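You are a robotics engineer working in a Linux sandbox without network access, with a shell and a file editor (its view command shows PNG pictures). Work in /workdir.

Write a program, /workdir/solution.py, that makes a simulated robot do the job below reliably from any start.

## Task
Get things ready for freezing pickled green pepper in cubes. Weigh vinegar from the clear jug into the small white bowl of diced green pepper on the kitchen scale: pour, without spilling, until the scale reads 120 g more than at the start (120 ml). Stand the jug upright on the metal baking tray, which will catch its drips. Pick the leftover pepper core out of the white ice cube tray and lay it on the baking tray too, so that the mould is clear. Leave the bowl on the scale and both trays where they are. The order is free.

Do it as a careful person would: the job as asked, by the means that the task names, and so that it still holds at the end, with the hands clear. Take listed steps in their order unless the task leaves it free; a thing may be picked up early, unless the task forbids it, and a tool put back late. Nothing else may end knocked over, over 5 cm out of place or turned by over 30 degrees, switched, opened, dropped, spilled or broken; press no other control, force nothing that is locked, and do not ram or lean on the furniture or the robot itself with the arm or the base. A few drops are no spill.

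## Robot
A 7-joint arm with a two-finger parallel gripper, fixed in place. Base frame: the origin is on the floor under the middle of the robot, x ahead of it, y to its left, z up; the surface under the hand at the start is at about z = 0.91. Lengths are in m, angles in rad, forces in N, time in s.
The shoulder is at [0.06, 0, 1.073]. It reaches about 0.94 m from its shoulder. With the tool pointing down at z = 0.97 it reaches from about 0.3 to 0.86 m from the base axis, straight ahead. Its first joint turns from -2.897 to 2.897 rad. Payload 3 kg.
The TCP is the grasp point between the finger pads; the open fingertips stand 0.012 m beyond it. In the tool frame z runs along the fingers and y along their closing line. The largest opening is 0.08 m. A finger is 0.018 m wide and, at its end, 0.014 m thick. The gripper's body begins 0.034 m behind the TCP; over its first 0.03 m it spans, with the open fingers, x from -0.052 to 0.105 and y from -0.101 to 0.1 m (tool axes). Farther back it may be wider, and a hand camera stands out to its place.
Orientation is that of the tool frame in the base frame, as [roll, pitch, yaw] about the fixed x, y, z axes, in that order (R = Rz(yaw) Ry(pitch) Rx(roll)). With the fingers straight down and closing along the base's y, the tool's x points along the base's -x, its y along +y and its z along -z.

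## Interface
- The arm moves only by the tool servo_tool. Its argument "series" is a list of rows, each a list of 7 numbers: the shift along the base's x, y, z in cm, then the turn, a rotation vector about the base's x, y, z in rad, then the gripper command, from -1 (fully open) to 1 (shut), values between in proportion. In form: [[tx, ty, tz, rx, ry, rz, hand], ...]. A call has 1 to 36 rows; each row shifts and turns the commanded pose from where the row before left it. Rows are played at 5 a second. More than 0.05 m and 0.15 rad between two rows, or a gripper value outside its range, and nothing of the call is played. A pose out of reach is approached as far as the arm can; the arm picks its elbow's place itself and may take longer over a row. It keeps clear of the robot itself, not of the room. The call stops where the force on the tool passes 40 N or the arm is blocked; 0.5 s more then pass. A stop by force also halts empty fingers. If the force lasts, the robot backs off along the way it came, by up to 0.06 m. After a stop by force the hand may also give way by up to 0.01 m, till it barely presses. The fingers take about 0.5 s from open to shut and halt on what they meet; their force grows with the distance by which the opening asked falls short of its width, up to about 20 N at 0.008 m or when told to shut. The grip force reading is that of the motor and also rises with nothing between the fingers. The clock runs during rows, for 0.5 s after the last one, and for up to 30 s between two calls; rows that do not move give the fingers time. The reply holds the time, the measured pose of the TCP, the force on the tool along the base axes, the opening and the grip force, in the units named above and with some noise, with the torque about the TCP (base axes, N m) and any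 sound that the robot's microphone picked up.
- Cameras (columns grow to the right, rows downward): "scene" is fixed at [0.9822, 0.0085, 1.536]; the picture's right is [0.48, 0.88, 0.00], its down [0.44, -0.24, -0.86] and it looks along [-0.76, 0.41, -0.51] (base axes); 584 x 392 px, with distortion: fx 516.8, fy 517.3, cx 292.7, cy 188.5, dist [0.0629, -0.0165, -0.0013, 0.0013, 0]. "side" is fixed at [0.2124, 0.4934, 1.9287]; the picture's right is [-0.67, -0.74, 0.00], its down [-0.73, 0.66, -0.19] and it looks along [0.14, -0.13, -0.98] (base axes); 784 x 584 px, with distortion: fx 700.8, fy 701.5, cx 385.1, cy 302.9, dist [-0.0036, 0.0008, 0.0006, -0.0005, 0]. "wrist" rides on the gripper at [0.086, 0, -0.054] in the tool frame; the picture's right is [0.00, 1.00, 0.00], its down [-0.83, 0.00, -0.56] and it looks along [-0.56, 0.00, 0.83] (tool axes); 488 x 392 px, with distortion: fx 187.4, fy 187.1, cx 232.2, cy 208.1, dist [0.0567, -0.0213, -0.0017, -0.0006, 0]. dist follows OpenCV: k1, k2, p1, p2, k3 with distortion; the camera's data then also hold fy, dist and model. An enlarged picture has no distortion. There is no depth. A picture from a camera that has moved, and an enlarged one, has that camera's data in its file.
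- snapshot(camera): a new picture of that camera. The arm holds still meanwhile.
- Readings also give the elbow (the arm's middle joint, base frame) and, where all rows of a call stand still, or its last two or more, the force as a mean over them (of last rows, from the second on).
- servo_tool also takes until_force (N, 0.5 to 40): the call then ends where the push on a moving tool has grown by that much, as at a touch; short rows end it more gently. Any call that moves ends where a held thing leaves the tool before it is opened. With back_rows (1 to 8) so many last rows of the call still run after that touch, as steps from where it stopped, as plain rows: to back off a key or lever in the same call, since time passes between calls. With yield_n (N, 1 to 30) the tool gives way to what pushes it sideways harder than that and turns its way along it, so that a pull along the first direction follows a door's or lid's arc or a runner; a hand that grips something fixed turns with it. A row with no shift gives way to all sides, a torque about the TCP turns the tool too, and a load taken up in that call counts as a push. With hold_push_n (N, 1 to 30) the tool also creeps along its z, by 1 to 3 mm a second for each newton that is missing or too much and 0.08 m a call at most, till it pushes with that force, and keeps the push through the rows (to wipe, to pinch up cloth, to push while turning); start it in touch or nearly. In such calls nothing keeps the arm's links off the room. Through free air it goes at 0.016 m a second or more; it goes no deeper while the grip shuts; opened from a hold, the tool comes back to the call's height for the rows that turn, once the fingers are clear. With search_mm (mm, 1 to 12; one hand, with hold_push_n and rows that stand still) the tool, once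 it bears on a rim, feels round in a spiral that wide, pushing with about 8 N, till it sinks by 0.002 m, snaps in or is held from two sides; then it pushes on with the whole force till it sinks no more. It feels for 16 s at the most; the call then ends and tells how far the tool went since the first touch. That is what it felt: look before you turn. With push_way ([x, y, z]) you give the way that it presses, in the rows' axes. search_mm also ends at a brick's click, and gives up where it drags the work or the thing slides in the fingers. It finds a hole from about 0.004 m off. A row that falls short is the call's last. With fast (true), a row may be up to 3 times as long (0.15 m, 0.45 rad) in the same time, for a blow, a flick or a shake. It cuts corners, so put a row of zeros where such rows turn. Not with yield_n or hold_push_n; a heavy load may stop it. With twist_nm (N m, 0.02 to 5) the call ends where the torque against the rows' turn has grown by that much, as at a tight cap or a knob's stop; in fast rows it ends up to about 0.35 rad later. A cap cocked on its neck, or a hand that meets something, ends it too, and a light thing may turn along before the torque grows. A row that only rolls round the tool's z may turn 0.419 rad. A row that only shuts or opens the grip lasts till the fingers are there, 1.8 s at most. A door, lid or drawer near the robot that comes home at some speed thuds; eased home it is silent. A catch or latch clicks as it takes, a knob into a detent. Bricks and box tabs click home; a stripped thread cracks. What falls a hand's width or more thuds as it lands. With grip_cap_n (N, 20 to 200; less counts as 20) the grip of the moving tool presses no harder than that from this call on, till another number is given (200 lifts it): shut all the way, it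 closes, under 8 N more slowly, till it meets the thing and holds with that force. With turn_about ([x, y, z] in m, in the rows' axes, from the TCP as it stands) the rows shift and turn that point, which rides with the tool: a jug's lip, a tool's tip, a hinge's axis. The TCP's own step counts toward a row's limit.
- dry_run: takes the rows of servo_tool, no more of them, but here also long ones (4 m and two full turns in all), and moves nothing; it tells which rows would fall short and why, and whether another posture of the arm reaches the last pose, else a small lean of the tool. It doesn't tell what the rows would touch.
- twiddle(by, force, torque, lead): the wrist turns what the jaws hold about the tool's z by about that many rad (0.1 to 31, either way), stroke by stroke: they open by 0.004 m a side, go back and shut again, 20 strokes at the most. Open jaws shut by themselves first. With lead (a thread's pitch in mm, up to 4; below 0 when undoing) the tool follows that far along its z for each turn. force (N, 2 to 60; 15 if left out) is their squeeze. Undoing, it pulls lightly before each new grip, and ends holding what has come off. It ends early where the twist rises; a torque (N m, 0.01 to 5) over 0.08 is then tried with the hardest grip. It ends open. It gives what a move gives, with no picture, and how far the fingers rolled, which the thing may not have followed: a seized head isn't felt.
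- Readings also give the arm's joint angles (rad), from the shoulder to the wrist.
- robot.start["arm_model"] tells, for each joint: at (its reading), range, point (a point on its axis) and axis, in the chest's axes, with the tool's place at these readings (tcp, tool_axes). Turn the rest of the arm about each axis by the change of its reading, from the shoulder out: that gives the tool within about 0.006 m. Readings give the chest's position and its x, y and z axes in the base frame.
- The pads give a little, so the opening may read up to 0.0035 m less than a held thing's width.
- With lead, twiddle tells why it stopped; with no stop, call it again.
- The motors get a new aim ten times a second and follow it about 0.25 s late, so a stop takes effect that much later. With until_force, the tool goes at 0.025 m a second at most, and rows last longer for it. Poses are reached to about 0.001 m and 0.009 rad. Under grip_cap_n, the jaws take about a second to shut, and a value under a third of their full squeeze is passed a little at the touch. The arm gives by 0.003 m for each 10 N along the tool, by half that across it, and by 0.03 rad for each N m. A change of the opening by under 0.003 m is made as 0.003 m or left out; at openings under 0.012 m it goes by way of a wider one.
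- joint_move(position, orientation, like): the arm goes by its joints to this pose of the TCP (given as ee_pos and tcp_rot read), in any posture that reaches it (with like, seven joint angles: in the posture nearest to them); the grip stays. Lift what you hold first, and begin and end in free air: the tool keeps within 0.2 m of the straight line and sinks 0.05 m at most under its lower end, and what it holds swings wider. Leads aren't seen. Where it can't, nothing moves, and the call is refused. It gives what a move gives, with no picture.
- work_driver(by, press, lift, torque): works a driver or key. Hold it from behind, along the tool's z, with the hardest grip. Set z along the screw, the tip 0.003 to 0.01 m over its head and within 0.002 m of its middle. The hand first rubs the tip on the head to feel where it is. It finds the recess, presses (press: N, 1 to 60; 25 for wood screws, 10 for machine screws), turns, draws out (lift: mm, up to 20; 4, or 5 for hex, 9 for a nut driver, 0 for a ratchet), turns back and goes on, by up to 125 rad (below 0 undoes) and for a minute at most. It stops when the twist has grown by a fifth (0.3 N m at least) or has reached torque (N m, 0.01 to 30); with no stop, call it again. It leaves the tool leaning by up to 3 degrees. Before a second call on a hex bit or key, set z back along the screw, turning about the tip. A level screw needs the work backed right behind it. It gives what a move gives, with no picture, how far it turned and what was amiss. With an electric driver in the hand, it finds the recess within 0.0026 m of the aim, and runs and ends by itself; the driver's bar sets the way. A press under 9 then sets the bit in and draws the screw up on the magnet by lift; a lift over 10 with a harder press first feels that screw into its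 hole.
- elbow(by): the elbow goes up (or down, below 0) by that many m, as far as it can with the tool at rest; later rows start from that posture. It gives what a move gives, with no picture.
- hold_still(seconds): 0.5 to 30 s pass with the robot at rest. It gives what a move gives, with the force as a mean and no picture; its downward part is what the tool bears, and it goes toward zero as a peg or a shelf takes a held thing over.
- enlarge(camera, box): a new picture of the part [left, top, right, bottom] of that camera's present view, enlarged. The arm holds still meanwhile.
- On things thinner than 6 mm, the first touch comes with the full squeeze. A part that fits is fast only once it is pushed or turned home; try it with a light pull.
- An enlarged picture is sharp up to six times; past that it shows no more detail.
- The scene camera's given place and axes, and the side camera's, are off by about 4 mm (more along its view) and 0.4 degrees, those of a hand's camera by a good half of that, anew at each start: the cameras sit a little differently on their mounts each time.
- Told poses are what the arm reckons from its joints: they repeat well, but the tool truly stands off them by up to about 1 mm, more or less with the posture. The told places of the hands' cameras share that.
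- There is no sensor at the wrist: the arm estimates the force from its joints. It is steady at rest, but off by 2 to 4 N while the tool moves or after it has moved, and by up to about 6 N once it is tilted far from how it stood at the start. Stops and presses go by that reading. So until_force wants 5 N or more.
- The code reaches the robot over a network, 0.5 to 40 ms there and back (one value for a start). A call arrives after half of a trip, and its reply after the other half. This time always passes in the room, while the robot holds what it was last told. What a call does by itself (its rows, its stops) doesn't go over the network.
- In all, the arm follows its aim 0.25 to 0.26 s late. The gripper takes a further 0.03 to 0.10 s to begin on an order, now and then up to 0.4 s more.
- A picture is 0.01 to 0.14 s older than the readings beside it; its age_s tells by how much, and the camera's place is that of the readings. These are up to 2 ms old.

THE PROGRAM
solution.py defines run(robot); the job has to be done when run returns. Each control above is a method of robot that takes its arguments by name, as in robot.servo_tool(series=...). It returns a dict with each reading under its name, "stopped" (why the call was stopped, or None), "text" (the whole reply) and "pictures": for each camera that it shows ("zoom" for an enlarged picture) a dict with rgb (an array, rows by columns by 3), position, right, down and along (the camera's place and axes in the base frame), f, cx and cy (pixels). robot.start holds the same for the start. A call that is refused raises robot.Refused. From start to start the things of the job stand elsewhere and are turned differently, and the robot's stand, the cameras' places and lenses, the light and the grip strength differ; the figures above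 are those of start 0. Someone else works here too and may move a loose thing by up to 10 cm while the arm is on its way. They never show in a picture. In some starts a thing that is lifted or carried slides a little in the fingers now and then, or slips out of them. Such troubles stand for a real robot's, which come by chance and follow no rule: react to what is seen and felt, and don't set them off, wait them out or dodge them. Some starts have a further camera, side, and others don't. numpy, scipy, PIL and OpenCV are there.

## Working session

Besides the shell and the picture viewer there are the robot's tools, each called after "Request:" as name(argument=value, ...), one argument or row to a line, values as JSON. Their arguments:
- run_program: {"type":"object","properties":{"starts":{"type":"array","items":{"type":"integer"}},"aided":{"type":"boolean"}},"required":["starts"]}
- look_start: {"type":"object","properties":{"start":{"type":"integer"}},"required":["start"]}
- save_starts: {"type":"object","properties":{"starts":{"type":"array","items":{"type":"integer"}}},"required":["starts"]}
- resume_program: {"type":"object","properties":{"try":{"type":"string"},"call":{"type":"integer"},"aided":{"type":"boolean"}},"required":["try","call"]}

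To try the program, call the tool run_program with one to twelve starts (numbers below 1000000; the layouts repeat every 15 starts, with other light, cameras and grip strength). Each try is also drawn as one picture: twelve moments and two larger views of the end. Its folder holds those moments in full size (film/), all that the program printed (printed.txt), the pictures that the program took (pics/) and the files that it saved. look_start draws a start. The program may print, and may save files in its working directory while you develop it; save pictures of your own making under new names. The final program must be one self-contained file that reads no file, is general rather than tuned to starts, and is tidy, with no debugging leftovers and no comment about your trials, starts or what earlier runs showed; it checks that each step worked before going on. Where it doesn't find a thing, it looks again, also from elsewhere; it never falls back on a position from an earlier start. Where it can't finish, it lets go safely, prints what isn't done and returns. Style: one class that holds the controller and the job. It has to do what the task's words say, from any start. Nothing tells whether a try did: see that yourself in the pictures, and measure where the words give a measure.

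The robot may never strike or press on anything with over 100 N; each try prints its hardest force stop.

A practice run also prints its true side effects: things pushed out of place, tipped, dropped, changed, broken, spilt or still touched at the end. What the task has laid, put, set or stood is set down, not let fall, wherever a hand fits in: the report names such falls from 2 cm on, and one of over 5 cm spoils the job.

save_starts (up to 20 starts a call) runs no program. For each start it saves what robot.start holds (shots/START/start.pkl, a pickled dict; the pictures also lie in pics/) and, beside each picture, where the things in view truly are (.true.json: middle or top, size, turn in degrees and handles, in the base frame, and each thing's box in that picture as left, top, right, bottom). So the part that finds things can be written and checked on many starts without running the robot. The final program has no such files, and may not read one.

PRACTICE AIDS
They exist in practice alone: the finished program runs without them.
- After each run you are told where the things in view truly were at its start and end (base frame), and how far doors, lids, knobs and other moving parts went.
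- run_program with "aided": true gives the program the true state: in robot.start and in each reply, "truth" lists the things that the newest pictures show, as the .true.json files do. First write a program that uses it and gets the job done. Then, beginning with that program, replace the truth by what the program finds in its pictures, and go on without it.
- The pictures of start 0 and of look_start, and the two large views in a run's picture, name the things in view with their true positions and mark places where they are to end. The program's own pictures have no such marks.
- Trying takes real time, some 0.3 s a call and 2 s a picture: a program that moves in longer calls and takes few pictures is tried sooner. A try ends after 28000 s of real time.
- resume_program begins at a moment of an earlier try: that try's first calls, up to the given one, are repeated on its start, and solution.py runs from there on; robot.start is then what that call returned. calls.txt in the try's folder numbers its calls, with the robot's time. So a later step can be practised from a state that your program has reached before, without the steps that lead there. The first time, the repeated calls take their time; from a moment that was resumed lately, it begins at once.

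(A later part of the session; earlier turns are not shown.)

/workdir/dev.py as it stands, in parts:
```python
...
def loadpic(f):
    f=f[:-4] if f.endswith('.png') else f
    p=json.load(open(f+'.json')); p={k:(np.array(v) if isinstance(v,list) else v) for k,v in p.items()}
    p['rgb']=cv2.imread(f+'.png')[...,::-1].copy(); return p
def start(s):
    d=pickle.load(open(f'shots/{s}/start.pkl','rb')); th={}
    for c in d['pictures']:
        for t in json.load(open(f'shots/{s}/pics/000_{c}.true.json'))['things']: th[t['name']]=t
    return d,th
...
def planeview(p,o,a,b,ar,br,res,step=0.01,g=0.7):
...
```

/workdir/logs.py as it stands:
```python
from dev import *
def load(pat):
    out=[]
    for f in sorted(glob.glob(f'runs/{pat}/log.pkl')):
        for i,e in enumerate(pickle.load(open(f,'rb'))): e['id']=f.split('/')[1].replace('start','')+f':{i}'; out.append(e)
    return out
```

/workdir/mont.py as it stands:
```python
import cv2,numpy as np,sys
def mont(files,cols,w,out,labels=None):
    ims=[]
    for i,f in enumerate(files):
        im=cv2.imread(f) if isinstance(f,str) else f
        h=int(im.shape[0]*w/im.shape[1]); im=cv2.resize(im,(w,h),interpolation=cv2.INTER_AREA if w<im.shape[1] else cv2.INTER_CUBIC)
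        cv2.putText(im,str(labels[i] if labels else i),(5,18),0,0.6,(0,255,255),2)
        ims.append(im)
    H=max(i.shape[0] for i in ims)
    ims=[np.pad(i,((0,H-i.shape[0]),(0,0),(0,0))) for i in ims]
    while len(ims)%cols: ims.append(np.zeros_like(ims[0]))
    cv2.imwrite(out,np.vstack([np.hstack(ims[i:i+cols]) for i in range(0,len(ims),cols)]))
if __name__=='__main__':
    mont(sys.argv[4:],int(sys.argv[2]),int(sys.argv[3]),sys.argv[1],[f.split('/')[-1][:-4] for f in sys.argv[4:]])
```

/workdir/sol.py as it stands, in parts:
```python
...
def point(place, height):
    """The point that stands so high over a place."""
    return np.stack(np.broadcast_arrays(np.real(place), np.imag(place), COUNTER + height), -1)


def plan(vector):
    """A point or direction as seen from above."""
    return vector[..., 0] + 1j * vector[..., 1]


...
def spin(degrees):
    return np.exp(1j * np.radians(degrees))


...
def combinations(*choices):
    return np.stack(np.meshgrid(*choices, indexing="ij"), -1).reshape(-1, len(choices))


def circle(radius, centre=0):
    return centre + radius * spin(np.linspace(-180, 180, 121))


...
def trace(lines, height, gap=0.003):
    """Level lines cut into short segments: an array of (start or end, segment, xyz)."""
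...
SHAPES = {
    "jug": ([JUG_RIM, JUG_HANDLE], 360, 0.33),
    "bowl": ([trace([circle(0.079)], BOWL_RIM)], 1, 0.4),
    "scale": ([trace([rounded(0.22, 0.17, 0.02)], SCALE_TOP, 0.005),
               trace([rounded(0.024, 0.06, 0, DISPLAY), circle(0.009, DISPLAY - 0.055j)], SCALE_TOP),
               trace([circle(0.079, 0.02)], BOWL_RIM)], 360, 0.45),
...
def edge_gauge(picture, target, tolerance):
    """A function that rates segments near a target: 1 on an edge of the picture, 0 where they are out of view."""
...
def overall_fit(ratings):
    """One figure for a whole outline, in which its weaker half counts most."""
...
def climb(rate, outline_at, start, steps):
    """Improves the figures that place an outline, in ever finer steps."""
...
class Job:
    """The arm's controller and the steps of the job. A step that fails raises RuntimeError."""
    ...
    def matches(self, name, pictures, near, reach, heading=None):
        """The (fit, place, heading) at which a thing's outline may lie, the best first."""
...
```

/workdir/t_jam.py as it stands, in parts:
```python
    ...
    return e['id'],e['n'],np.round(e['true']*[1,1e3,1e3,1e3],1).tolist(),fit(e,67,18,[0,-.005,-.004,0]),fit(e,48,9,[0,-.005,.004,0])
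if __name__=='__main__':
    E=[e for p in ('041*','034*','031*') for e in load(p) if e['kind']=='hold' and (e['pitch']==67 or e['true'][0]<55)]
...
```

View /workdir/v/m.png

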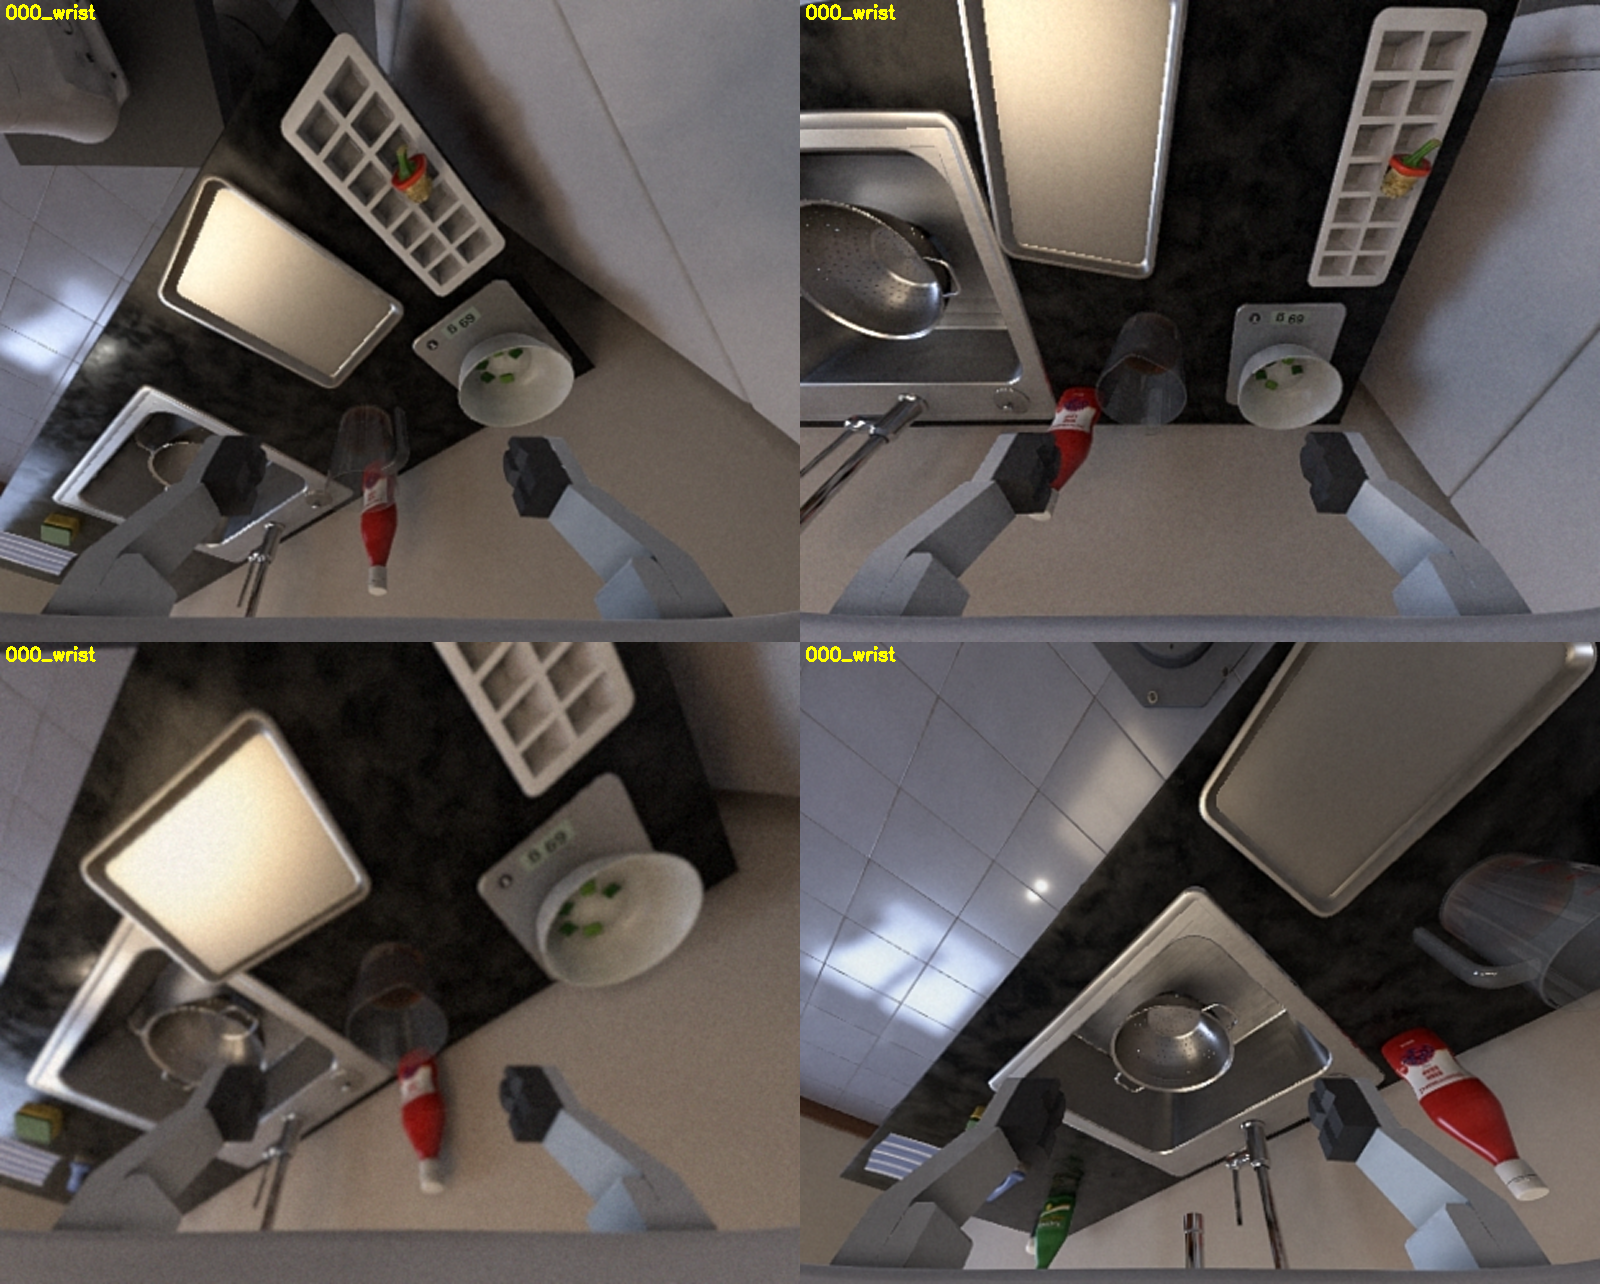

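```bash
cd /workdir; cat > t_fing2.py <<'E'
from dev import *
from scipy.spatial.transform import Rotation
import sys
rows=[]
for s in range(0,60):
    d,th=start(s); p=d['pictures']['wrist']; A=Rotation.from_euler('xyz',d['tcp_rot']).as_matrix()*[1,-1,-1]; o=np.array(d['ee_pos'])
    if s<20: print(s,np.round((p['position']-o)@A*1000,1),np.round(p['along']@A,3),round(p['f'],1),round(p['cx'],1),round(p['cy'],1),d['width'],p['rgb'].shape)
    if s in (3,5,10,12):
        rows.append(planeview(p,o+A[:,0]*0.009,A[:,1],A[:,2],(-0.085,0.085),(-0.025,0.04),0.0002,0.01,0.6))
cv2.imwrite('v/m.png',np.vstack([np.hstack(rows[:2]),np.hstack(rows[2:])]))
E
python3 t_fing2.py
```

```text
0 [83.9 -0.2 53.2] [-0.564 -0.    -0.826] 187.4 232.2 208.1 0.0802 (392, 488, 3)
1 [87.8  0.3 53.5] [-0.563 -0.001 -0.827] 187.4 232.2 208.1 0.0799 (392, 488, 3)
2 [84.7  0.9 53.4] [-0.562 -0.002 -0.827] 187.4 232.2 208.1 0.08 (392, 488, 3)
3 [87.1 -0.7 53.5] [-0.561  0.    -0.828] 187.4 232.2 208.1 0.08 (392, 488, 3)
4 [86.6 -0.6 53.6] [-0.562 -0.001 -0.827] 187.4 232.2 208.1 0.0801 (392, 488, 3)
5 [84.4 -0.7 53.5] [-0.563  0.001 -0.826] 187.4 232.2 208.1 0.08 (392, 488, 3)
6 [85.4 -1.5 53.4] [-0.563  0.001 -0.827] 187.4 232.2 208.1 0.08 (392, 488, 3)
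7 [86.6 -0.8 53.7] [-0.562  0.002 -0.827] 187.4 232.2 208.1 0.08 (392, 488, 3)
8 [86.4  1.3 53.3] [-0.564 -0.001 -0.826] 187.4 232.2 208.1 0.0799 (392, 488, 3)
9 [86.3 -1.5 53.2] [-0.564 -0.002 -0.826] 187.4 232.2 208.1 0.08 (392, 488, 3)
10 [87.1  1.1 53.2] [-0.562 -0.001 -0.827] 187.4 232.2 208.1 0.0801 (392, 488, 3)
11 [84.3  1.6 53.4] [-0.564 -0.001 -0.826] 187.4 232.2 208.1 0.08 (392, 488, 3)
12 [83.9  0.2 53.6] [-0.562 -0.001 -0.827] 187.4 232.2 208.1 0.0801 (392, 488, 3)
13 [84.   1.2 53.3] [-0.562 -0.001 -0.827] 187.4 232.2 208.1 0.08 (392, 488, 3)
14 [84.  -0.1 53.8] [-0.562 -0.001 -0.827] 187.4 232.2 208.1 0.0802 (392, 488, 3)
15 [84.6 -1.8 53.4] [-0.563  0.001 -0.827] 187.4 232.2 208.1 0.0801 (392, 488, 3)
16 [86.5 -1.3 53.6] [-0.562  0.    -0.827] 187.4 232.2 208.1 0.08 (392, 488, 3)
17 [86.6 -1.6 53.5] [-0.561 -0.    -0.828] 187.4 232.2 208.1 0.0799 (392, 488, 3)
18 [86.9  0.4 53.5] [-0.562  0.001 -0.827] 187.4 232.2 208.1 0.0801 (392, 488, 3)
19 [86.1 -1.4 53.7] [-0.563 -0.002 -0.826] 187.4 232.2 208.1 0.08 (392, 488, 3)
```

View /workdir/v/m.png

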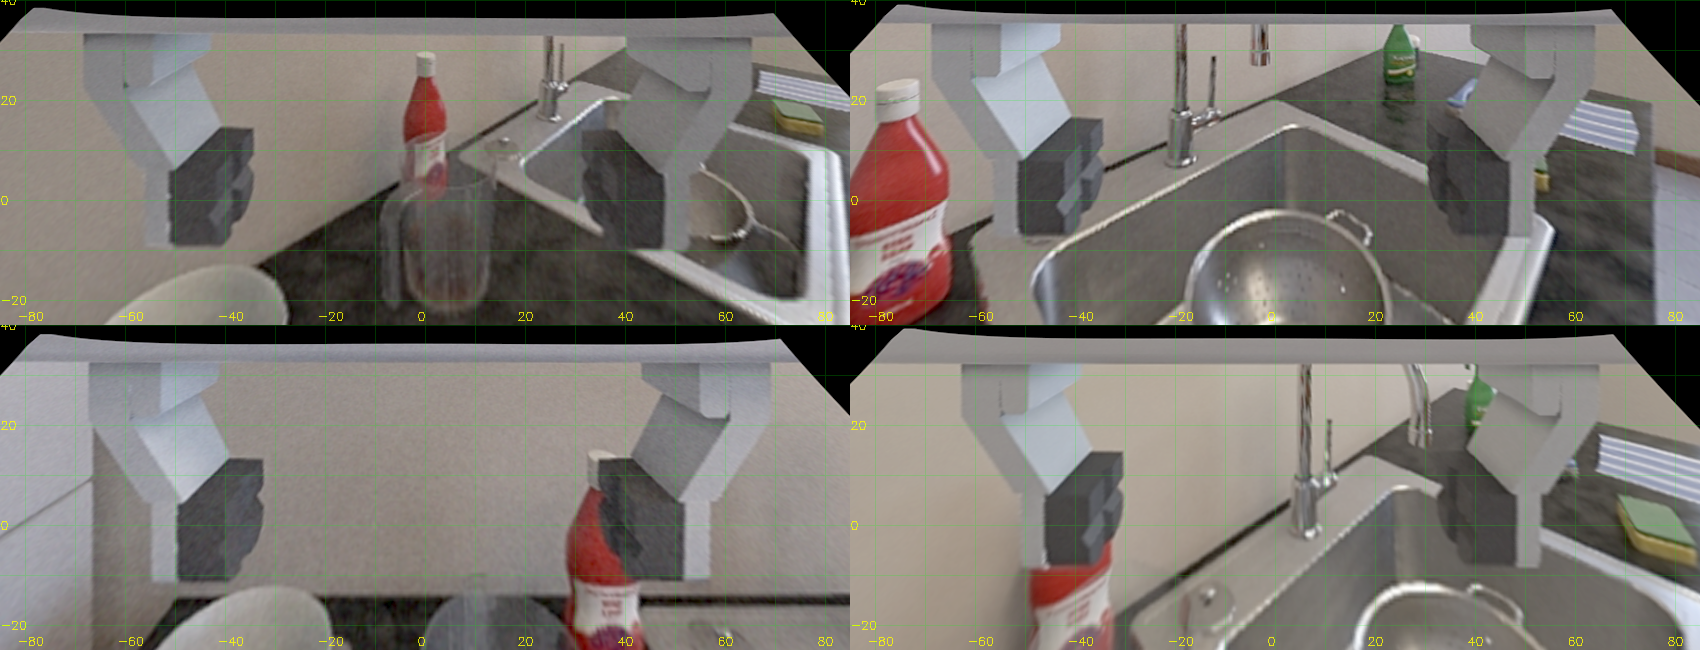

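```bash
cd /workdir; nproc; cat > t_cal.py <<'E'
from logs import *
import sol
from sol import *
from multiprocessing import Pool
def fingers(lines,x=0.009):
    lines=[0.001*np.array(l) for l in lines]
    seg=trace(lines+[-l.conj() for l in lines],x,0.001)
    return np.roll(seg,1,-1)
L=[[41-10j,55-10j,55+6j,67+22j,67+30j],[50-10j,50+6j]]
def cal(p,pos,axes,F):
    rough,fine=(edge_gauge(p,pos,t) for t in (0.001,0.0003))
    at=lambda s: pos+(F-s[:,None,None])@axes.T
    S=combinations(*[np.arange(-0.0105,0.011,0.0015)]*3)
    b=S[rough(at(S)).mean(-1).argmax()]
    b=climb(rough,at,b,(0.001,)*3); b=climb(fine,at,b,(0.0005,)*3)
    return b,overall_fit(fine(at(b[None]))[0])
def one(s):
    d,th=start(s); p=d['pictures']['wrist']; A=Rotation.from_euler('xyz',d['tcp_rot']).as_matrix()*[1,-1,-1]; o=np.array(d['ee_pos'])
    b,f=cal(p,o,A,fingers(L)); q=dict(p); q['position']=p['position']+A@b
    v=planeview(q,o+A[:,0]*0.009,A[:,1],A[:,2],(-0.075,0.075),(-0.02,0.036),0.0001,0,0.6)
    return b,f,v,(p['position']-o)@A
if __name__=='__main__':
    with Pool(8) as P: R=P.map(one,range(60))
    for s,r in enumerate(R): print(s,np.round(r[0]*1e3,1),round(r[1],2),np.round((r[3]+r[0])*1e3,1))
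    B=np.array([r[0] for r in R])*1e3; print(B.mean(0),B.std(0))
    im=np.median([r[2] for r in R],0).astype(np.uint8).copy()
    for k in range(-70,71,5):
        x=int(round((k+75)*10)); cv2.line(im,(x,im.shape[0]-12),(x,im.shape[0]),(0,255,0),1); cv2.putText(im,str(k),(x-8,im.shape[0]-15),0,0.4,(0,255,255))
    for k in range(-15,36,5):
        y=int(round((36-k)*10)); cv2.line(im,(740,y),(760,y),(0,255,0),1); cv2.putText(im,str(k),(765,y+4),0,0.4,(0,255,255))
    for q in fingers(L)[0]: cv2.circle(im,(int(q[1]*1e4+750),int(360-q[2]*1e4)),1,(0,0,255),-1)
    cv2.imwrite('v/m.png',im)
E
python3 t_cal.py
```

```text
2
0 [ 8.2 -2.9  9.1] 0.46 [92.2 -3.1 62.3]
1 [-2.9  0.5  3.1] 0.55 [84.9  0.8 56.6]
2 [1.5 0.1 4.5] 0.6 [86.2  1.  57.9]
3 [0.4 1.6 0.2] 0.54 [87.5  0.9 53.7]
4 [ 1.  -0.3  4. ] 0.51 [87.6 -0.9 57.6]
5 [ 1.   2.4 -1.6] 0.59 [85.4  1.6 51.9]
6 [2.4 1.2 0.5] 0.57 [87.8 -0.2 53.9]
7 [-3.4  2.2 -2.8] 0.53 [83.2  1.5 50.9]
8 [-2.  -1.8  4.1] 0.59 [84.4 -0.4 57.4]
9 [-0.5  1.6  5.1] 0.77 [85.8  0.1 58.4]
10 [-1.5 -1.   0.5] 0.74 [85.6  0.1 53.7]
11 [ 4.1 -1.1  5.1] 0.6 [88.4  0.4 58.5]
12 [ 4.2 -1.   2.4] 0.59 [88.2 -0.8 56. ]
13 [2.2 0.5 6.7] 0.66 [86.2  1.7 60. ]
14 [7.  0.2 4.2] 0.65 [91.   0.1 58.1]
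15 [3.6 1.5 5.2] 0.61 [88.2 -0.3 58.6]
16 [ 0.2 -0.4  2. ] 0.63 [86.8 -1.7 55.6]
17 [ 0.9 -2.   3.4] 0.71 [87.5 -3.6 56.8]
18 [ 0.5 -1.1  0.9] 0.53 [87.4 -0.7 54.4]
19 [-2.1  1.4  0.6] 0.65 [84.   0.  54.3]
20 [0.9 3.  7.9] 0.53 [87.9  2.4 61.6]
21 [4.5 1.6 3. ] 0.63 [89.9 -0.3 56.4]
22 [-3.4  0.4  2. ] 0.59 [83.7  0.9 55.3]
23 [-1.1  0.2 -2.4] 0.6 [85.5  0.5 51.4]
24 [ 0.6 -2.9 -2.8] 0.8 [85.  -3.8 50.3]
25 [-0.5  1.2 -0.8] 0.76 [85.9  0.5 53. ]
26 [ 0.9 -1.5  1.2] 0.59 [85.6 -2.4 54.8]
27 [4.5 1.  5. ] 0.54 [90.5 -0.2 58.4]
28 [ 4.4 -3.1  5.4] 0.47 [89.6 -4.7 58.8]
29 [ 1.1 -0.3  0.1] 0.66 [86.8 -1.4 53.8]
30 [ 0.6 -0.1 -0.9] 0.58 [85.  -0.1 52.6]
31 [ 7.6 -2.5  7.9] 0.71 [92.7 -1.  61.4]
32 [3.6 0.1 7.5] 0.47 [90.3 -0.1 61.3]
33 [ 4.2 -1.5  8.4] 0.57 [91.1 -1.3 62.1]
34 [-0.1 -4.5  0.4] 0.64 [85.  -3.  54.1]
35 [ 6.  -3.   4.6] 0.52 [90.6 -2.3 58.5]
36 [ 4.5 -4.8  5.5] 0.47 [88.6 -3.8 59. ]
37 [0.9 3.  2.5] 0.65 [85.7  1.5 55.9]
38 [ 7.7 -3.4  9.7] 0.42 [92.8 -4.7 63.4]
39 [-2.8 -3.4  4.5] 0.85 [84.5 -1.9 57.4]
40 [-0.   1.1  1. ] 0.59 [86.9  1.6 54.5]
41 [ 2.2 -1.1  0.6] 0.64 [86.9 -1.7 54.4]
42 [ 2.4 -2.6  7. ] 0.6 [89.6 -2.7 60.5]
43 [1.7 1.9 0.2] 0.55 [88.2  0.4 53.9]
44 [-0.  -4.5  2.6] 0.65 [85.3 -3.1 56.4]
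45 [ 1.1 -1.8 -1.3] 0.61 [85.8 -0.9 52.5]
46 [3.9 1.7 5.2] 0.68 [90.6  1.8 59.3]
47 [ 5.  -4.6  6. ] 0.6 [91.  -3.  59.3]
48 [ 2.1 -1.6  6.6] 0.73 [88.7 -0.5 60. ]
49 [ 1.   0.1 -0.1] 0.64 [85.6  1.1 53.5]
50 [ 4.9 -4.8 -0. ] 0.48 [89.6 -3.9 53.8]
51 [-1.5  2.9  1.4] 0.74 [84.6  1.5 54.9]
52 [-3.1  1.5 -0.5] 0.62 [84.3  0.8 52.6]
53 [ 0.6 -2.9  0.7] 0.62 [87.2 -2.  54.7]
54 [ 0.9 -1.8  2.1] 0.76 [85.3 -0.9 55.9]
55 [-2.3 -1.6  0.1] 0.58 [85.4 -1.3 53.7]
56 [-1.4 -1.9  0.9] 0.7 [83.  -1.1 54.6]
57 [-0.   3.2  2. ] 0.58 [85.2  1.8 55.4]
58 [2.7 0.4 6. ] 0.54 [89.9 -0.4 59.4]
59 [ 0.1 -0.5 -2.5] 0.64 [86.6  0.8 50.9]
[ 1.49583333 -0.58541667  2.74375   ] [2.82851613 2.13508534 3.15876962]
```

View /workdir/v/m.png

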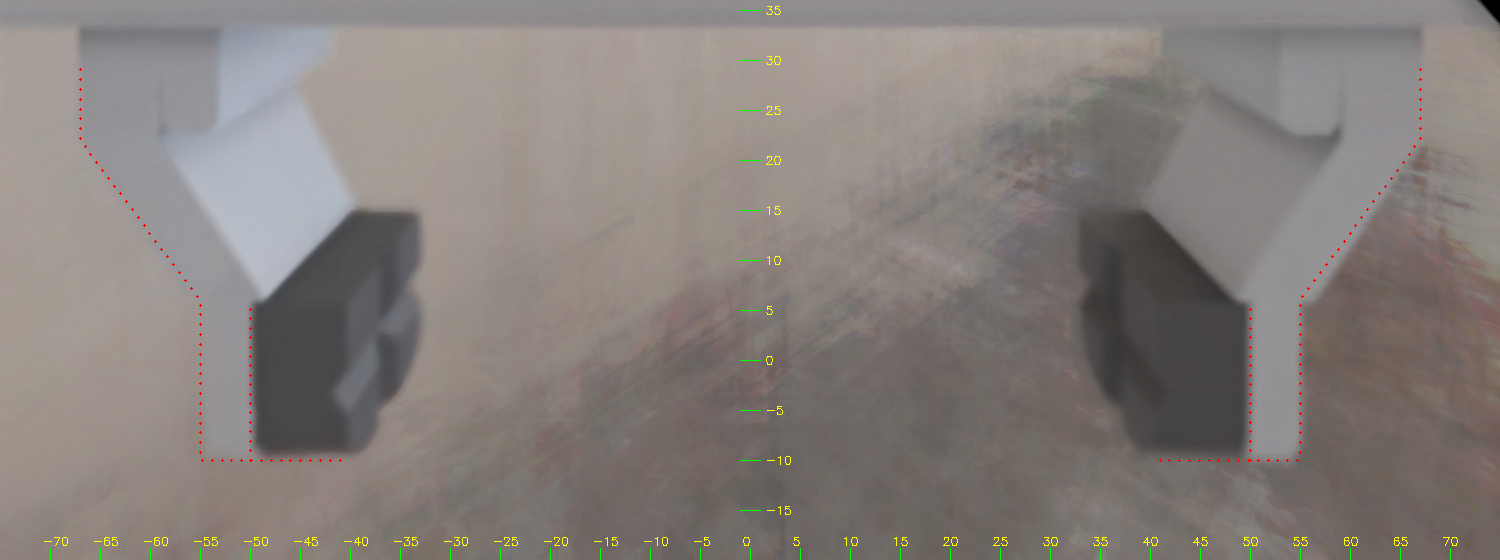

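```bash
cd /workdir; cat > t_cal2.py <<'E'
from t_cal import *
import re
L=[[41-9.4j,55-9.4j,55+5j],[56.8+6j,67+22j,67+30j],[49.7-9j,49.7+5j],[40+14.5j,48.8+6j,58+21j]]
def run(f):
    d=os.path.dirname(f)
    try: E=pickle.load(open(f,'rb'))
    except Exception: return None
    E=[e for e in E if e['kind']=='find' and 'places' in e]
    if not E or not os.path.exists(d+'/pics/000_wrist.png') or E[0]['n']!=0: return None
    p=loadpic(d+'/pics/000_wrist.png'); pos,A=E[0]['pose']
    b,fit=cal(p,pos,A,fingers(L))
    out=[]
    for e in E:
        if e['name']=='jug' and e['reach']==0.012 and e['true'] and e['T']['measuring jug']['tilt']<1:
            j=Job.__new__(Job); j.places=e['places']; j.headings=e['headings']; r=[]
            for c in (0,1):
                q=dict(e['pics'][0]); q['position']=q['position']+c*e['pose'][1]@(b-M0)
                m=j.matches('jug',[q],e['near'],0.012,e['heading'])[0]
                z=(m[1]-e['true'][0])/plan(e['pose'][1][:,0]); r+= [z.real*1e3,z.imag*1e3,m[0]]
            out.append(r); break
    return d,b,fit,out
M0=np.array([0.0015,0,0.0027])
if __name__=='__main__':
    seen={}
    for f in sorted(glob.glob('runs/0[2-5]*/log.pkl')): seen.setdefault(f.split('start')[1],[]).append(f)
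    with Pool(2) as P: R=[r for r in P.map(run,[v[-1] for v in seen.values()]+[v[0] for v in seen.values() if len(v)>1]) if r and r[3]]
    for d,b,fit,out in R: print(d,np.round(b*1e3,1),round(fit,2),np.round(out[0],2))
    X=np.array([r[3][0] for r in R]); print(X.mean(0).round(2),X.std(0).round(2)); B=np.array([r[1] for r in R])*1e3; print(B.mean(0),B.std(0))
    pickle.dump(R,open('v/cal.pkl','wb'))
E
time python3 t_cal2.py
```

```text
runs/025_start1 [-2.8  0.5  3.1] 0.65 [ 2.74 -0.17  0.7  -1.49  0.09  0.71]
runs/031_start10 [-1.3 -1.   0.6] 0.78 [-2.03 -2.57  0.54 -3.24 -3.45  0.53]
runs/021_start11 [ 4.2 -1.3  5.4] 0.68 [1.15 1.16 0.57 2.5  1.21 0.62]
runs/021_start9 [-0.5  1.6  4.6] 0.79 [ 2.29 -1.49  0.54 -0.54 -0.07  0.6 ]
runs/031_start12 [ 4.  -1.1  2. ] 0.67 [-0.62  2.44  0.68  1.82  1.07  0.67]
runs/025_start13 [2.  0.2 6.1] 0.62 [ 2.17 -3.15  0.6   1.65 -1.63  0.63]
runs/026_start14 [6.9 0.1 3.7] 0.6 [-4.5   0.32  0.65  0.59  0.92  0.65]
runs/025_start15 [3.5 1.5 4.9] 0.62 [ 1.82 -1.19  0.71  3.21  0.9   0.74]
runs/022_start16 [ 0.4 -0.4  2.1] 0.67 [ 1.49  1.19  0.38  0.06 -1.73  0.39]
runs/022_start17 [ 0.7 -2.1  2.7] 0.72 [ 1.12  1.1   0.62  0.24 -0.96  0.63]
runs/026_start19 [-2.1  1.2  0.4] 0.72 [-0.76  2.37  0.72 -2.76  3.94  0.72]
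runs/026_start39 [-2.6 -3.4  4.5] 0.86 [ 5.44  1.6   0.77  0.6  -0.94  0.78]
runs/026_start54 [ 1.  -1.8  2.1] 0.8 [1.55 2.62 0.73 1.35 1.03 0.74]
runs/026_start59 [ 0.4 -0.5 -2.1] 0.56 [-3.35  0.41  0.52 -2.18 -0.92  0.61]
runs/031_start20 [0.6 2.7 7.1] 0.56 [ 2.15 -1.1   0.38  0.13  1.3   0.61]
runs/034_start21 [4.5 1.6 2.6] 0.64 [-4.11  2.4   0.63 -1.05  3.89  0.63]
runs/034_start22 [-3.3  0.2  2. ] 0.64 [ 3.76 -0.99  0.77 -1.26 -0.85  0.77]
runs/034_start23 [-1.   0.1 -2.1] 0.66 [ 0.67 -1.32  0.65 -2.05  0.23  0.69]
runs/034_start24 [ 0.7 -2.9 -2.6] 0.81 [ 0.42  4.25  0.65 -0.65  2.14  0.7 ]
runs/034_start25 [-0.4  1.2 -0.8] 0.8 [-4.5  -0.4   0.61 -4.47  0.85  0.62]
runs/034_start26 [ 0.9 -1.5  1.2] 0.67 [-0.11  3.55  0.72 -0.06  1.42  0.73]
runs/034_start28 [-0.1  0.4  2.2] 0.62 [2.16 2.47 0.61 0.62 2.84 0.61]
runs/049_start30 [ 0.6 -0.4 -1. ] 0.62 [ 4.55 -0.2   0.63  3.4   0.76  0.72]
runs/041_start33 [ 4.1 -1.6  8. ] 0.62 [-1.97  3.51  0.55 -2.21 -0.52  0.64]
runs/049_start42 [ 2.4 -2.6  7. ] 0.67 [-2.72  3.68  0.57 -2.64  2.34  0.67]
runs/049_start43 [2.  1.9 0.5] 0.61 [0.7  1.45 0.61 0.99 3.33 0.61]
runs/049_start44 [-0.  -4.5  2.5] 0.63 [ 0.92  1.7   0.59 -0.61 -2.88  0.59]
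runs/049_start45 [ 1.4 -1.8 -0.6] 0.67 [ 0.18 -0.09  0.7   0.63 -1.11  0.72]
runs/049_start46 [3.7 1.6 4.9] 0.72 [-2.72 -0.77  0.62 -1.23  0.18  0.63]
runs/051_start107 [-6.3  1.7 -1.6] 0.64 [ 8.42 -0.55  0.66  0.11  0.12  0.74]
runs/051_start108 [ 2.4 -0.9  0.1] 0.52 [-4.73 -0.8   0.67 -2.6  -1.58  0.66]
runs/021_start1 [-2.8  0.5  3.1] 0.65 [5.48 0.63 0.44 0.91 1.23 0.43]
runs/021_start10 [-1.3 -1.   0.6] 0.78 [-1.79 -0.99  0.4  -3.87 -2.8   0.37]
runs/022_start12 [ 4.  -1.1  2. ] 0.67 [2.02 1.86 0.47 4.54 0.73 0.46]
runs/022_start13 [2.  0.2 6.1] 0.62 [ 3.17 -3.58  0.44  1.78 -1.54  0.47]
runs/022_start14 [6.9 0.1 3.7] 0.6 [-2.42 -2.6   0.37  0.79 -0.4   0.42]
runs/022_start18 [ 0.6 -1.3  0.9] 0.63 [-1.12  0.33  0.56 -1.3  -1.97  0.58]
runs/034_start27 [4.5 0.9 5. ] 0.64 [-2.85  0.78  0.65 -0.78  2.98  0.68]
runs/041_start29 [ 1.2 -0.3  0.1] 0.74 [1.7  3.33 0.63 0.71 2.54 0.64]
runs/041_start30 [ 0.6 -0.4 -1. ] 0.62 [ 5.829e+01 -1.136e+01  1.000e-02  5.870e+01 -1.203e+01  3.000e-02]
runs/041_start31 [ 7.5 -2.5  7.5] 0.71 [-9.223e+01 -7.604e+01  6.000e-02 -8.794e+01 -7.565e+01  7.000e-02]
runs/041_start32 [3.4 0.1 6.7] 0.48 [ 1.11  0.1   0.73  2.21 -1.33  0.7 ]
runs/041_start34 [ 0.1 -4.5  0.6] 0.65 [-0.69  4.32  0.74 -0.37  0.03  0.73]
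[-0.41 -1.44  0.58 -0.83 -1.77  0.6 ] [16.88 11.81  0.16 16.22 11.68  0.16]
[ 1.23546512 -0.4622093   2.44767442] [2.82266693 1.65579823 2.83641096]
real	0m9.437s
user	0m13.784s
sys	0m2.532s
```

```bash
cd /workdir; cat > t_cal3.py <<'E'
from t_cal2 import *
def run(f):
    d=os.path.dirname(f)
    try: E=pickle.load(open(f,'rb'))
    except Exception: return None
    if not E or 'places' not in E[0] or not os.path.exists(d+'/pics/000_wrist.png') or E[0]['n']!=0: return None
    p=loadpic(d+'/pics/000_wrist.png'); pos,A=E[0]['pose']
    b,fit=cal(p,pos,A,fingers(L))
    out=[]
    for e in E:
        if e['kind']=='share' and e['T']['measuring jug']['tilt']<1 and e['pics'][0]['rgb'].shape[:2]==(392,488):
            t=e['T']['measuring jug']; hd=spin(t['yaw']); c=complex(*t['centre'][:2])-0.0135*hd
            if abs(c-e['places']['jug'])>0.012: continue
            j=Job.__new__(Job); j.places=e['places']; j.headings=e['headings']; r=[]
            for k in (0,1):
                q=dict(e['pics'][0]); q['position']=q['position']+k*e['pose'][1]@(b-M0)
                m=j.matches('jug',[q],e['places']['jug'],0.012,e['headings']['jug'])[0]
                z=(m[1]-c)/plan(e['pose'][1][:,0]); r+= [z.real*1e3,z.imag*1e3,m[0]]
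            out.append(r); break
    return d,b,fit,out
if __name__=='__main__':
    with Pool(2) as P: R=[r for r in P.map(run,sorted(glob.glob('runs/0[2-5]*/log.pkl'))) if r and r[3]]
    for d,b,fit,out in R: print(d,np.round(b*1e3,1),round(fit,2),np.round(out[0],2))
    X=np.array([r[3][0] for r in R]); print(X.mean(0).round(2),X.std(0).round(2))
E
time python3 t_cal3.py
```

```text
runs/025_start1 [-2.8  0.5  3.1] 0.65 [ 3.83  0.59  0.16 -0.58  1.25  0.19]
runs/025_start13 [2.  0.2 6.1] 0.62 [ 5.46 -3.08  0.26  2.59 -2.49  0.3 ]
runs/025_start15 [3.5 1.5 4.9] 0.62 [ 2.2  -1.52  0.3   2.22  0.08  0.31]
runs/026_start10 [-1.3 -1.   0.6] 0.78 [-2.32 -0.73  0.29 -4.62 -3.15  0.26]
runs/026_start12 [ 4.  -1.1  2. ] 0.67 [ 0.04  1.23  0.25  3.01 -0.12  0.26]
runs/026_start14 [6.9 0.1 3.7] 0.6 [-2.19 -2.63  0.19  1.01  0.22  0.29]
runs/026_start18 [ 0.6 -1.3  0.9] 0.63 [-2.1  -0.72  0.14 -0.63 -1.7   0.13]
runs/026_start19 [-2.1  1.2  0.4] 0.72 [-0.84  3.61  0.37 -4.2   3.7   0.41]
runs/026_start39 [-2.6 -3.4  4.5] 0.86 [ 8.26  0.69  0.5   1.79 -1.88  0.61]
runs/026_start54 [ 1.  -1.8  2.1] 0.8 [1.43 2.05 0.55 1.87 0.08 0.57]
runs/026_start59 [ 0.4 -0.5 -2.1] 0.56 [-2.39  3.39  0.2  -2.93 -0.52  0.28]
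runs/031_start10 [-1.3 -1.   0.6] 0.78 [-2.48 -0.62  0.29 -4.62 -3.26  0.25]
runs/031_start12 [ 4.  -1.1  2. ] 0.67 [0.34 1.32 0.23 3.08 0.06 0.24]
runs/031_start18 [ 0.6 -1.3  0.9] 0.63 [-2.1   0.5   0.31 -3.11  0.17  0.25]
runs/031_start20 [0.6 2.7 7.1] 0.56 [ 8.09 -9.3   0.15  0.13  1.3   0.37]
runs/034_start21 [4.5 1.6 2.6] 0.64 [-3.75  1.45  0.48 -0.62  3.19  0.49]
runs/034_start22 [-3.3  0.2  2. ] 0.64 [ 2.74 -1.12  0.55 -1.23 -1.82  0.56]
runs/034_start23 [-1.   0.1 -2.1] 0.66 [-4.73  1.21  0.23 17.17  9.55  0.29]
runs/034_start24 [ 0.7 -2.9 -2.6] 0.81 [-4.99  7.63  0.39 -0.59  2.16  0.57]
runs/034_start25 [-0.4  1.2 -0.8] 0.8 [-4.65  0.81  0.24 -5.21  0.73  0.37]
runs/034_start26 [ 0.9 -1.5  1.2] 0.67 [-0.21  5.46  0.3   0.45  2.83  0.32]
runs/034_start27 [4.5 0.9 5. ] 0.64 [-1.04 -0.1   0.2  -0.32  2.03  0.25]
runs/034_start28 [-0.1  0.4  2.2] 0.62 [2.48 1.95 0.28 1.44 1.73 0.28]
runs/041_start29 [ 1.2 -0.3  0.1] 0.74 [1.76 3.25 0.64 0.93 2.32 0.66]
runs/041_start30 [ 0.6 -0.4 -1. ] 0.62 [-2.96  2.3   0.21  0.59  0.32  0.29]
runs/041_start31 [ 7.5 -2.5  7.5] 0.71 [-5.05  5.58  0.13  0.35  0.35  0.25]
runs/041_start32 [3.4 0.1 6.7] 0.48 [ 1.97  1.85  0.37  0.87 -0.24  0.43]
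runs/041_start33 [ 4.1 -1.6  8. ] 0.62 [10.85  5.69  0.19 -1.29 -0.69  0.39]
runs/041_start34 [ 0.1 -4.5  0.6] 0.65 [-0.48  4.32  0.75 -1.17 -0.24  0.73]
runs/049_start30 [ 0.6 -0.4 -1. ] 0.62 [-2.1   2.38  0.21  1.35 -0.12  0.29]
runs/049_start42 [ 2.4 -2.6  7. ] 0.67 [-0.11  2.03  0.19 -2.09  1.63  0.28]
runs/049_start43 [2.  1.9 0.5] 0.61 [-2.11  0.27  0.29 13.58 10.42  0.18]
runs/049_start44 [-0.  -4.5  2.5] 0.63 [ 0.96  1.68  0.59 -0.5  -3.03  0.59]
runs/049_start45 [ 1.4 -1.8 -0.6] 0.67 [-1.71  1.16  0.31  1.43 -2.11  0.37]
runs/049_start46 [3.7 1.6 4.9] 0.72 [-1.54  1.21  0.07  0.22  1.13  0.13]
runs/051_start107 [-6.3  1.7 -1.6] 0.64 [ 6.16 -4.24  0.31  1.09  0.44  0.45]
runs/051_start108 [ 2.4 -0.9  0.1] 0.52 [-4.74 -0.74  0.67 -2.62 -1.54  0.66]
[0.05 1.05 0.32 0.51 0.62 0.37] [3.85 2.99 0.16 4.16 2.83 0.15]
real	0m9.974s
user	0m15.184s
sys	0m2.241s
```

```bash
cd /workdir; cat > t_cal4.py <<'E'
from t_cal2 import *
from scipy.optimize import minimize
def run(f):
    d=os.path.dirname(f)
    E=pickle.load(open(f,'rb'))
    p=loadpic(d+'/pics/000_wrist.png'); pos,A=E[0]['pose']
    b,fit=cal(p,pos,A,fingers(L))
    obs=[]
    for e in E:
        if e['kind']=='find' and e['true'] and len(e['pics'])==1 and np.linalg.norm(e['pics'][0]['position']-e['pose'][0])<0.11 and e['n']<70:
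            nm=e['name']; o=np.hstack(SHAPES[nm][0]); c,h=e['true']
            if nm=='jug' and (e['T']['measuring jug']['tilt']>0.5 or abs(e['T']['measuring jug']['centre'][2]-.982)>.0015): continue
            X=point(c+plan(o)*h,o[...,2]); q=e['pics'][0]
            obs.append((nm,X,q,e['pose'][1],[edge_gauge(q,X.mean((0,1)),t) for t in (0.002,0.0008)]))
    def score(v,k,each=False):
        R=Rotation.from_rotvec(v[3:6]*0.004).as_matrix(); s=[]
        for nm,X,q,G,g in obs:
            Y=((X+np.r_[v[6:8],0]*1e-3-q['position'])@G-v[:3]*1e-3)@R@G.T+q['position']
            s.append(g[k](Y).mean())
        return np.round(s,2) if each else -np.mean(s)+1e-4*np.sum(v[6:]**2)
    v=np.r_[(b-M0)*1e3,0,0,0,0,0]
    for k in (0,1): v=minimize(score,v,args=(k,),method='Powell',options=dict(xtol=0.05,ftol=1e-4)).x
    return d,np.round((b-M0)*1e3,1),'bundle',v[:3].round(1),np.degrees(v[3:6]*0.004).round(2),'world',v[6:].round(1),round(score(v,1),2),round(score(np.r_[(b-M0)*1e3,0,0,0,0,0],1),2),len(obs)
if __name__=='__main__':
    with Pool(2) as P:
        for r in P.imap(run,sorted(glob.glob('runs/034*/log.pkl')+glob.glob('runs/049*/log.pkl')+glob.glob('runs/051*/log.pkl')+['runs/026_start19/log.pkl','runs/026_start10/log.pkl'])): print(*r)
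E
time python3 t_cal4.py
```

```text
runs/026_start10 [-2.8 -1.  -2.1] bundle [ 2.  -0.3 -1. ] [-0.07  0.71 -0.25] world [-2.  -0.3] -0.69 -0.52 13
runs/026_start19 [-3.6  1.2 -2.3] bundle [-2.3  0.9 -1. ] [-0.54 -0.   -0.26] world [-1.   2.1] -0.75 -0.54 12
runs/034_start21 [ 3.   1.6 -0.1] bundle [4.3 0.7 1.5] [ 0.14 -0.02 -0.06] world [1. 2.] -0.65 -0.43 10
runs/034_start22 [-4.8  0.2 -0.7] bundle [-1.9  1.5  0.3] [-0.16  0.14 -0.17] world [-2.6 -1.5] -0.77 -0.65 13
runs/034_start23 [-2.5  0.1 -4.8] bundle [-0.2  1.8 -4.5] [-0.3   0.09 -0.16] world [-1.1 -0.3] -0.81 -0.76 12
runs/034_start24 [-0.8 -2.9 -5.3] bundle [-0.5 -4.1 -4.1] [0.14 0.1  0.03] world [1.5 0.7] -0.75 -0.69 11
runs/034_start25 [-1.9  1.2 -3.5] bundle [ 1.2  0.4 -2.5] [-0.3   0.35 -0.3 ] world [-1.2  1.2] -0.71 -0.56 12
runs/034_start26 [-0.6 -1.5 -1.5] bundle [-0.6 -1.7 -0.2] [-0.06  0.03  0.3 ] world [1.2 1.1] -0.76 -0.69 13
runs/034_start27 [3.  0.9 2.3] bundle [ 4.7 -0.3  3.7] [-0.14  0.08 -0.26] world [-0.1  1.1] -0.68 -0.61 12
runs/034_start28 [-1.6  0.4 -0.5] bundle [-0.8 -0.7  0.9] [-0.01 -0.16  0.17] world [0.5 0.7] -0.77 -0.59 13
runs/049_start30 [-0.9 -0.4 -3.7] bundle [-1.1  1.1 -3.2] [-0.29  0.14 -0.13] world [1.1 0.6] -0.68 -0.63 13
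runs/049_start42 [ 0.9 -2.6  4.3] bundle [ 4.4 -2.1  5.8] [-0.13  0.21  0.07] world [-1.7  0.6] -0.67 -0.57 13
runs/049_start43 [ 0.5  1.9 -2.2] bundle [-0.2  0.9 -1. ] [0.07 0.   0.31] world [0.  1.9] -0.79 -0.74 13
runs/049_start44 [-1.5 -4.5 -0.2] bundle [ 0.3 -3.2  0.5] [ 0.    0.36 -0.  ] world [ 0.3 -1. ] -0.76 -0.65 14
runs/049_start45 [-0.1 -1.8 -3.3] bundle [-0.2 -0.6 -1.8] [-0.12 -0.01 -0.08] world [ 0.6 -0.9] -0.74 -0.68 13
runs/049_start46 [2.2 1.6 2.2] bundle [4.6 2.4 4.4] [-0.13 -0.14  0.06] world [-1.1 -0.5] -0.74 -0.58 13
runs/051_start107 [-7.8  1.7 -4.3] bundle [-5.9  3.3 -3.2] [-0.43 -0.19 -0.28] world [-1.9 -0.1] -0.72 -0.62 13
runs/051_start108 [ 0.9 -0.9 -2.6] bundle [ 3.6  0.9 -1.8] [-0.1   0.28 -0.09] world [ 0.1 -1.1] -0.71 -0.66 14
real	0m21.271s
user	0m39.126s
sys	0m1.502s
```

```bash
cd /workdir
sed -n 60,110p runs/050_start108/calls.txt | cut -c1-260; cat runs/050_start108/printed.txt; ls runs/050_start108/pics | grep png | tr '\n' ' '
```

```text
60 63.4 s servo_tool
61 64.2 s servo_tool
62 66.2 s servo_tool
63 67.3 s servo_tool
64 68.5 s servo_tool
65 70.4 s servo_tool
66 71.7 s servo_tool
67 72.9 s servo_tool
68 73.8 s servo_tool
69 74.9 s servo_tool
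70 77.4 s servo_tool
71 78.2 s servo_tool
72 78.2 s enlarge
73 78.5 s dry_run
74 82.0 s servo_tool
75 82.8 s servo_tool
76 83.5 s servo_tool
77 83.5 s enlarge
78 84.7 s servo_tool
79 85.5 s servo_tool
80 85.6 s snapshot
81 87.9 s servo_tool
82 90.2 s servo_tool
83 92.3 s servo_tool
84 94.9 s servo_tool
85 96.1 s servo_tool
86 97.2 s servo_tool
87 98.1 s servo_tool
88 101.7 s servo_tool
89 101.7 s enlarge
90 102.1 s dry_run
91 102.1 s dry_run
92 104.8 s servo_tool
93 104.8 s enlarge
94 106.0 s servo_tool
95 106.9 s servo_tool
96 109.0 s servo_tool
97 110.1 s servo_tool
98 111.6 s servo_tool
99 114.3 s servo_tool
100 115.8 s servo_tool
101 116.9 s servo_tool
102 118.1 s servo_tool
103 119.3 s servo_tool
104 122.0 s servo_tool
105 122.0 s enlarge
106 124.5 s servo_tool
107 124.5 s enlarge
108 126.1 s hold_still
109 126.1 s enlarge
110 127.1 s hold_still
The scale reads 119 g more than at the start.
000_scene.png 000_side.png 000_wrist.png 004_zoom.png 005_zoom.png 006_zoom.png 007_scene.png 008_wrist.png 009_zoom.png 011_zoom.png 012_zoom.png 017_zoom.png 034_zoom.png 035_zoom.png 038_zoom.png 040_zoom.png 042_zoom.png 046_scene.png 047_wrist.png 049_zoom.png 051_zoom.png 054_zoom.png 056_scene.png 057_wrist.png 059_zoom.png 060_scene.png 061_wrist.png 062_side.png 068_zoom.png 084_zoom.png 090_zoom.png 093_wrist.png 105_zoom.png 109_zoom.png 124_zoom.png 126_zoom.png 128_zoom.png 130_zoom.png 134_zoom.png 135_scene.png 136_wrist.png 137_side.png 140_zoom.png 144_wrist.png 155_zoom.png 157_zoom.png 158_zoom.png 160_zoom.png 164_zoom.png 165_zoom.png 168_zoom.png 170_zoom.png 172_zoom.png 174_zoom.png 176_zoom.png 178_zoom.png 181_zoom.png 183_zoom.png 184_zoom.png 186_zoom.png 188_zoom.png 190_zoom.png 192_zoom.png 194_zoom.png 196_zoom.png 198_zoom.png 200_zoom.png 201_zoom.png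 203_zoom.png 207_zoom.png 209_zoom.png 211_zoom.png 212_zoom.png 215_zoom.png 217_zoom.png 219_zoom.png 221_zoom.png 223_zoom.png 225_zoom.png 227_zoom.png 229_zoom.png 232_zoom.png 234_zoom.png 236_zoom.png 238_zoom.png 241_zoom.png 243_zoom.png 248_zoom.png 249_zoom.png 252_zoom.png 263_zoom.png 266_zoom.png 267_zoom.png 
```

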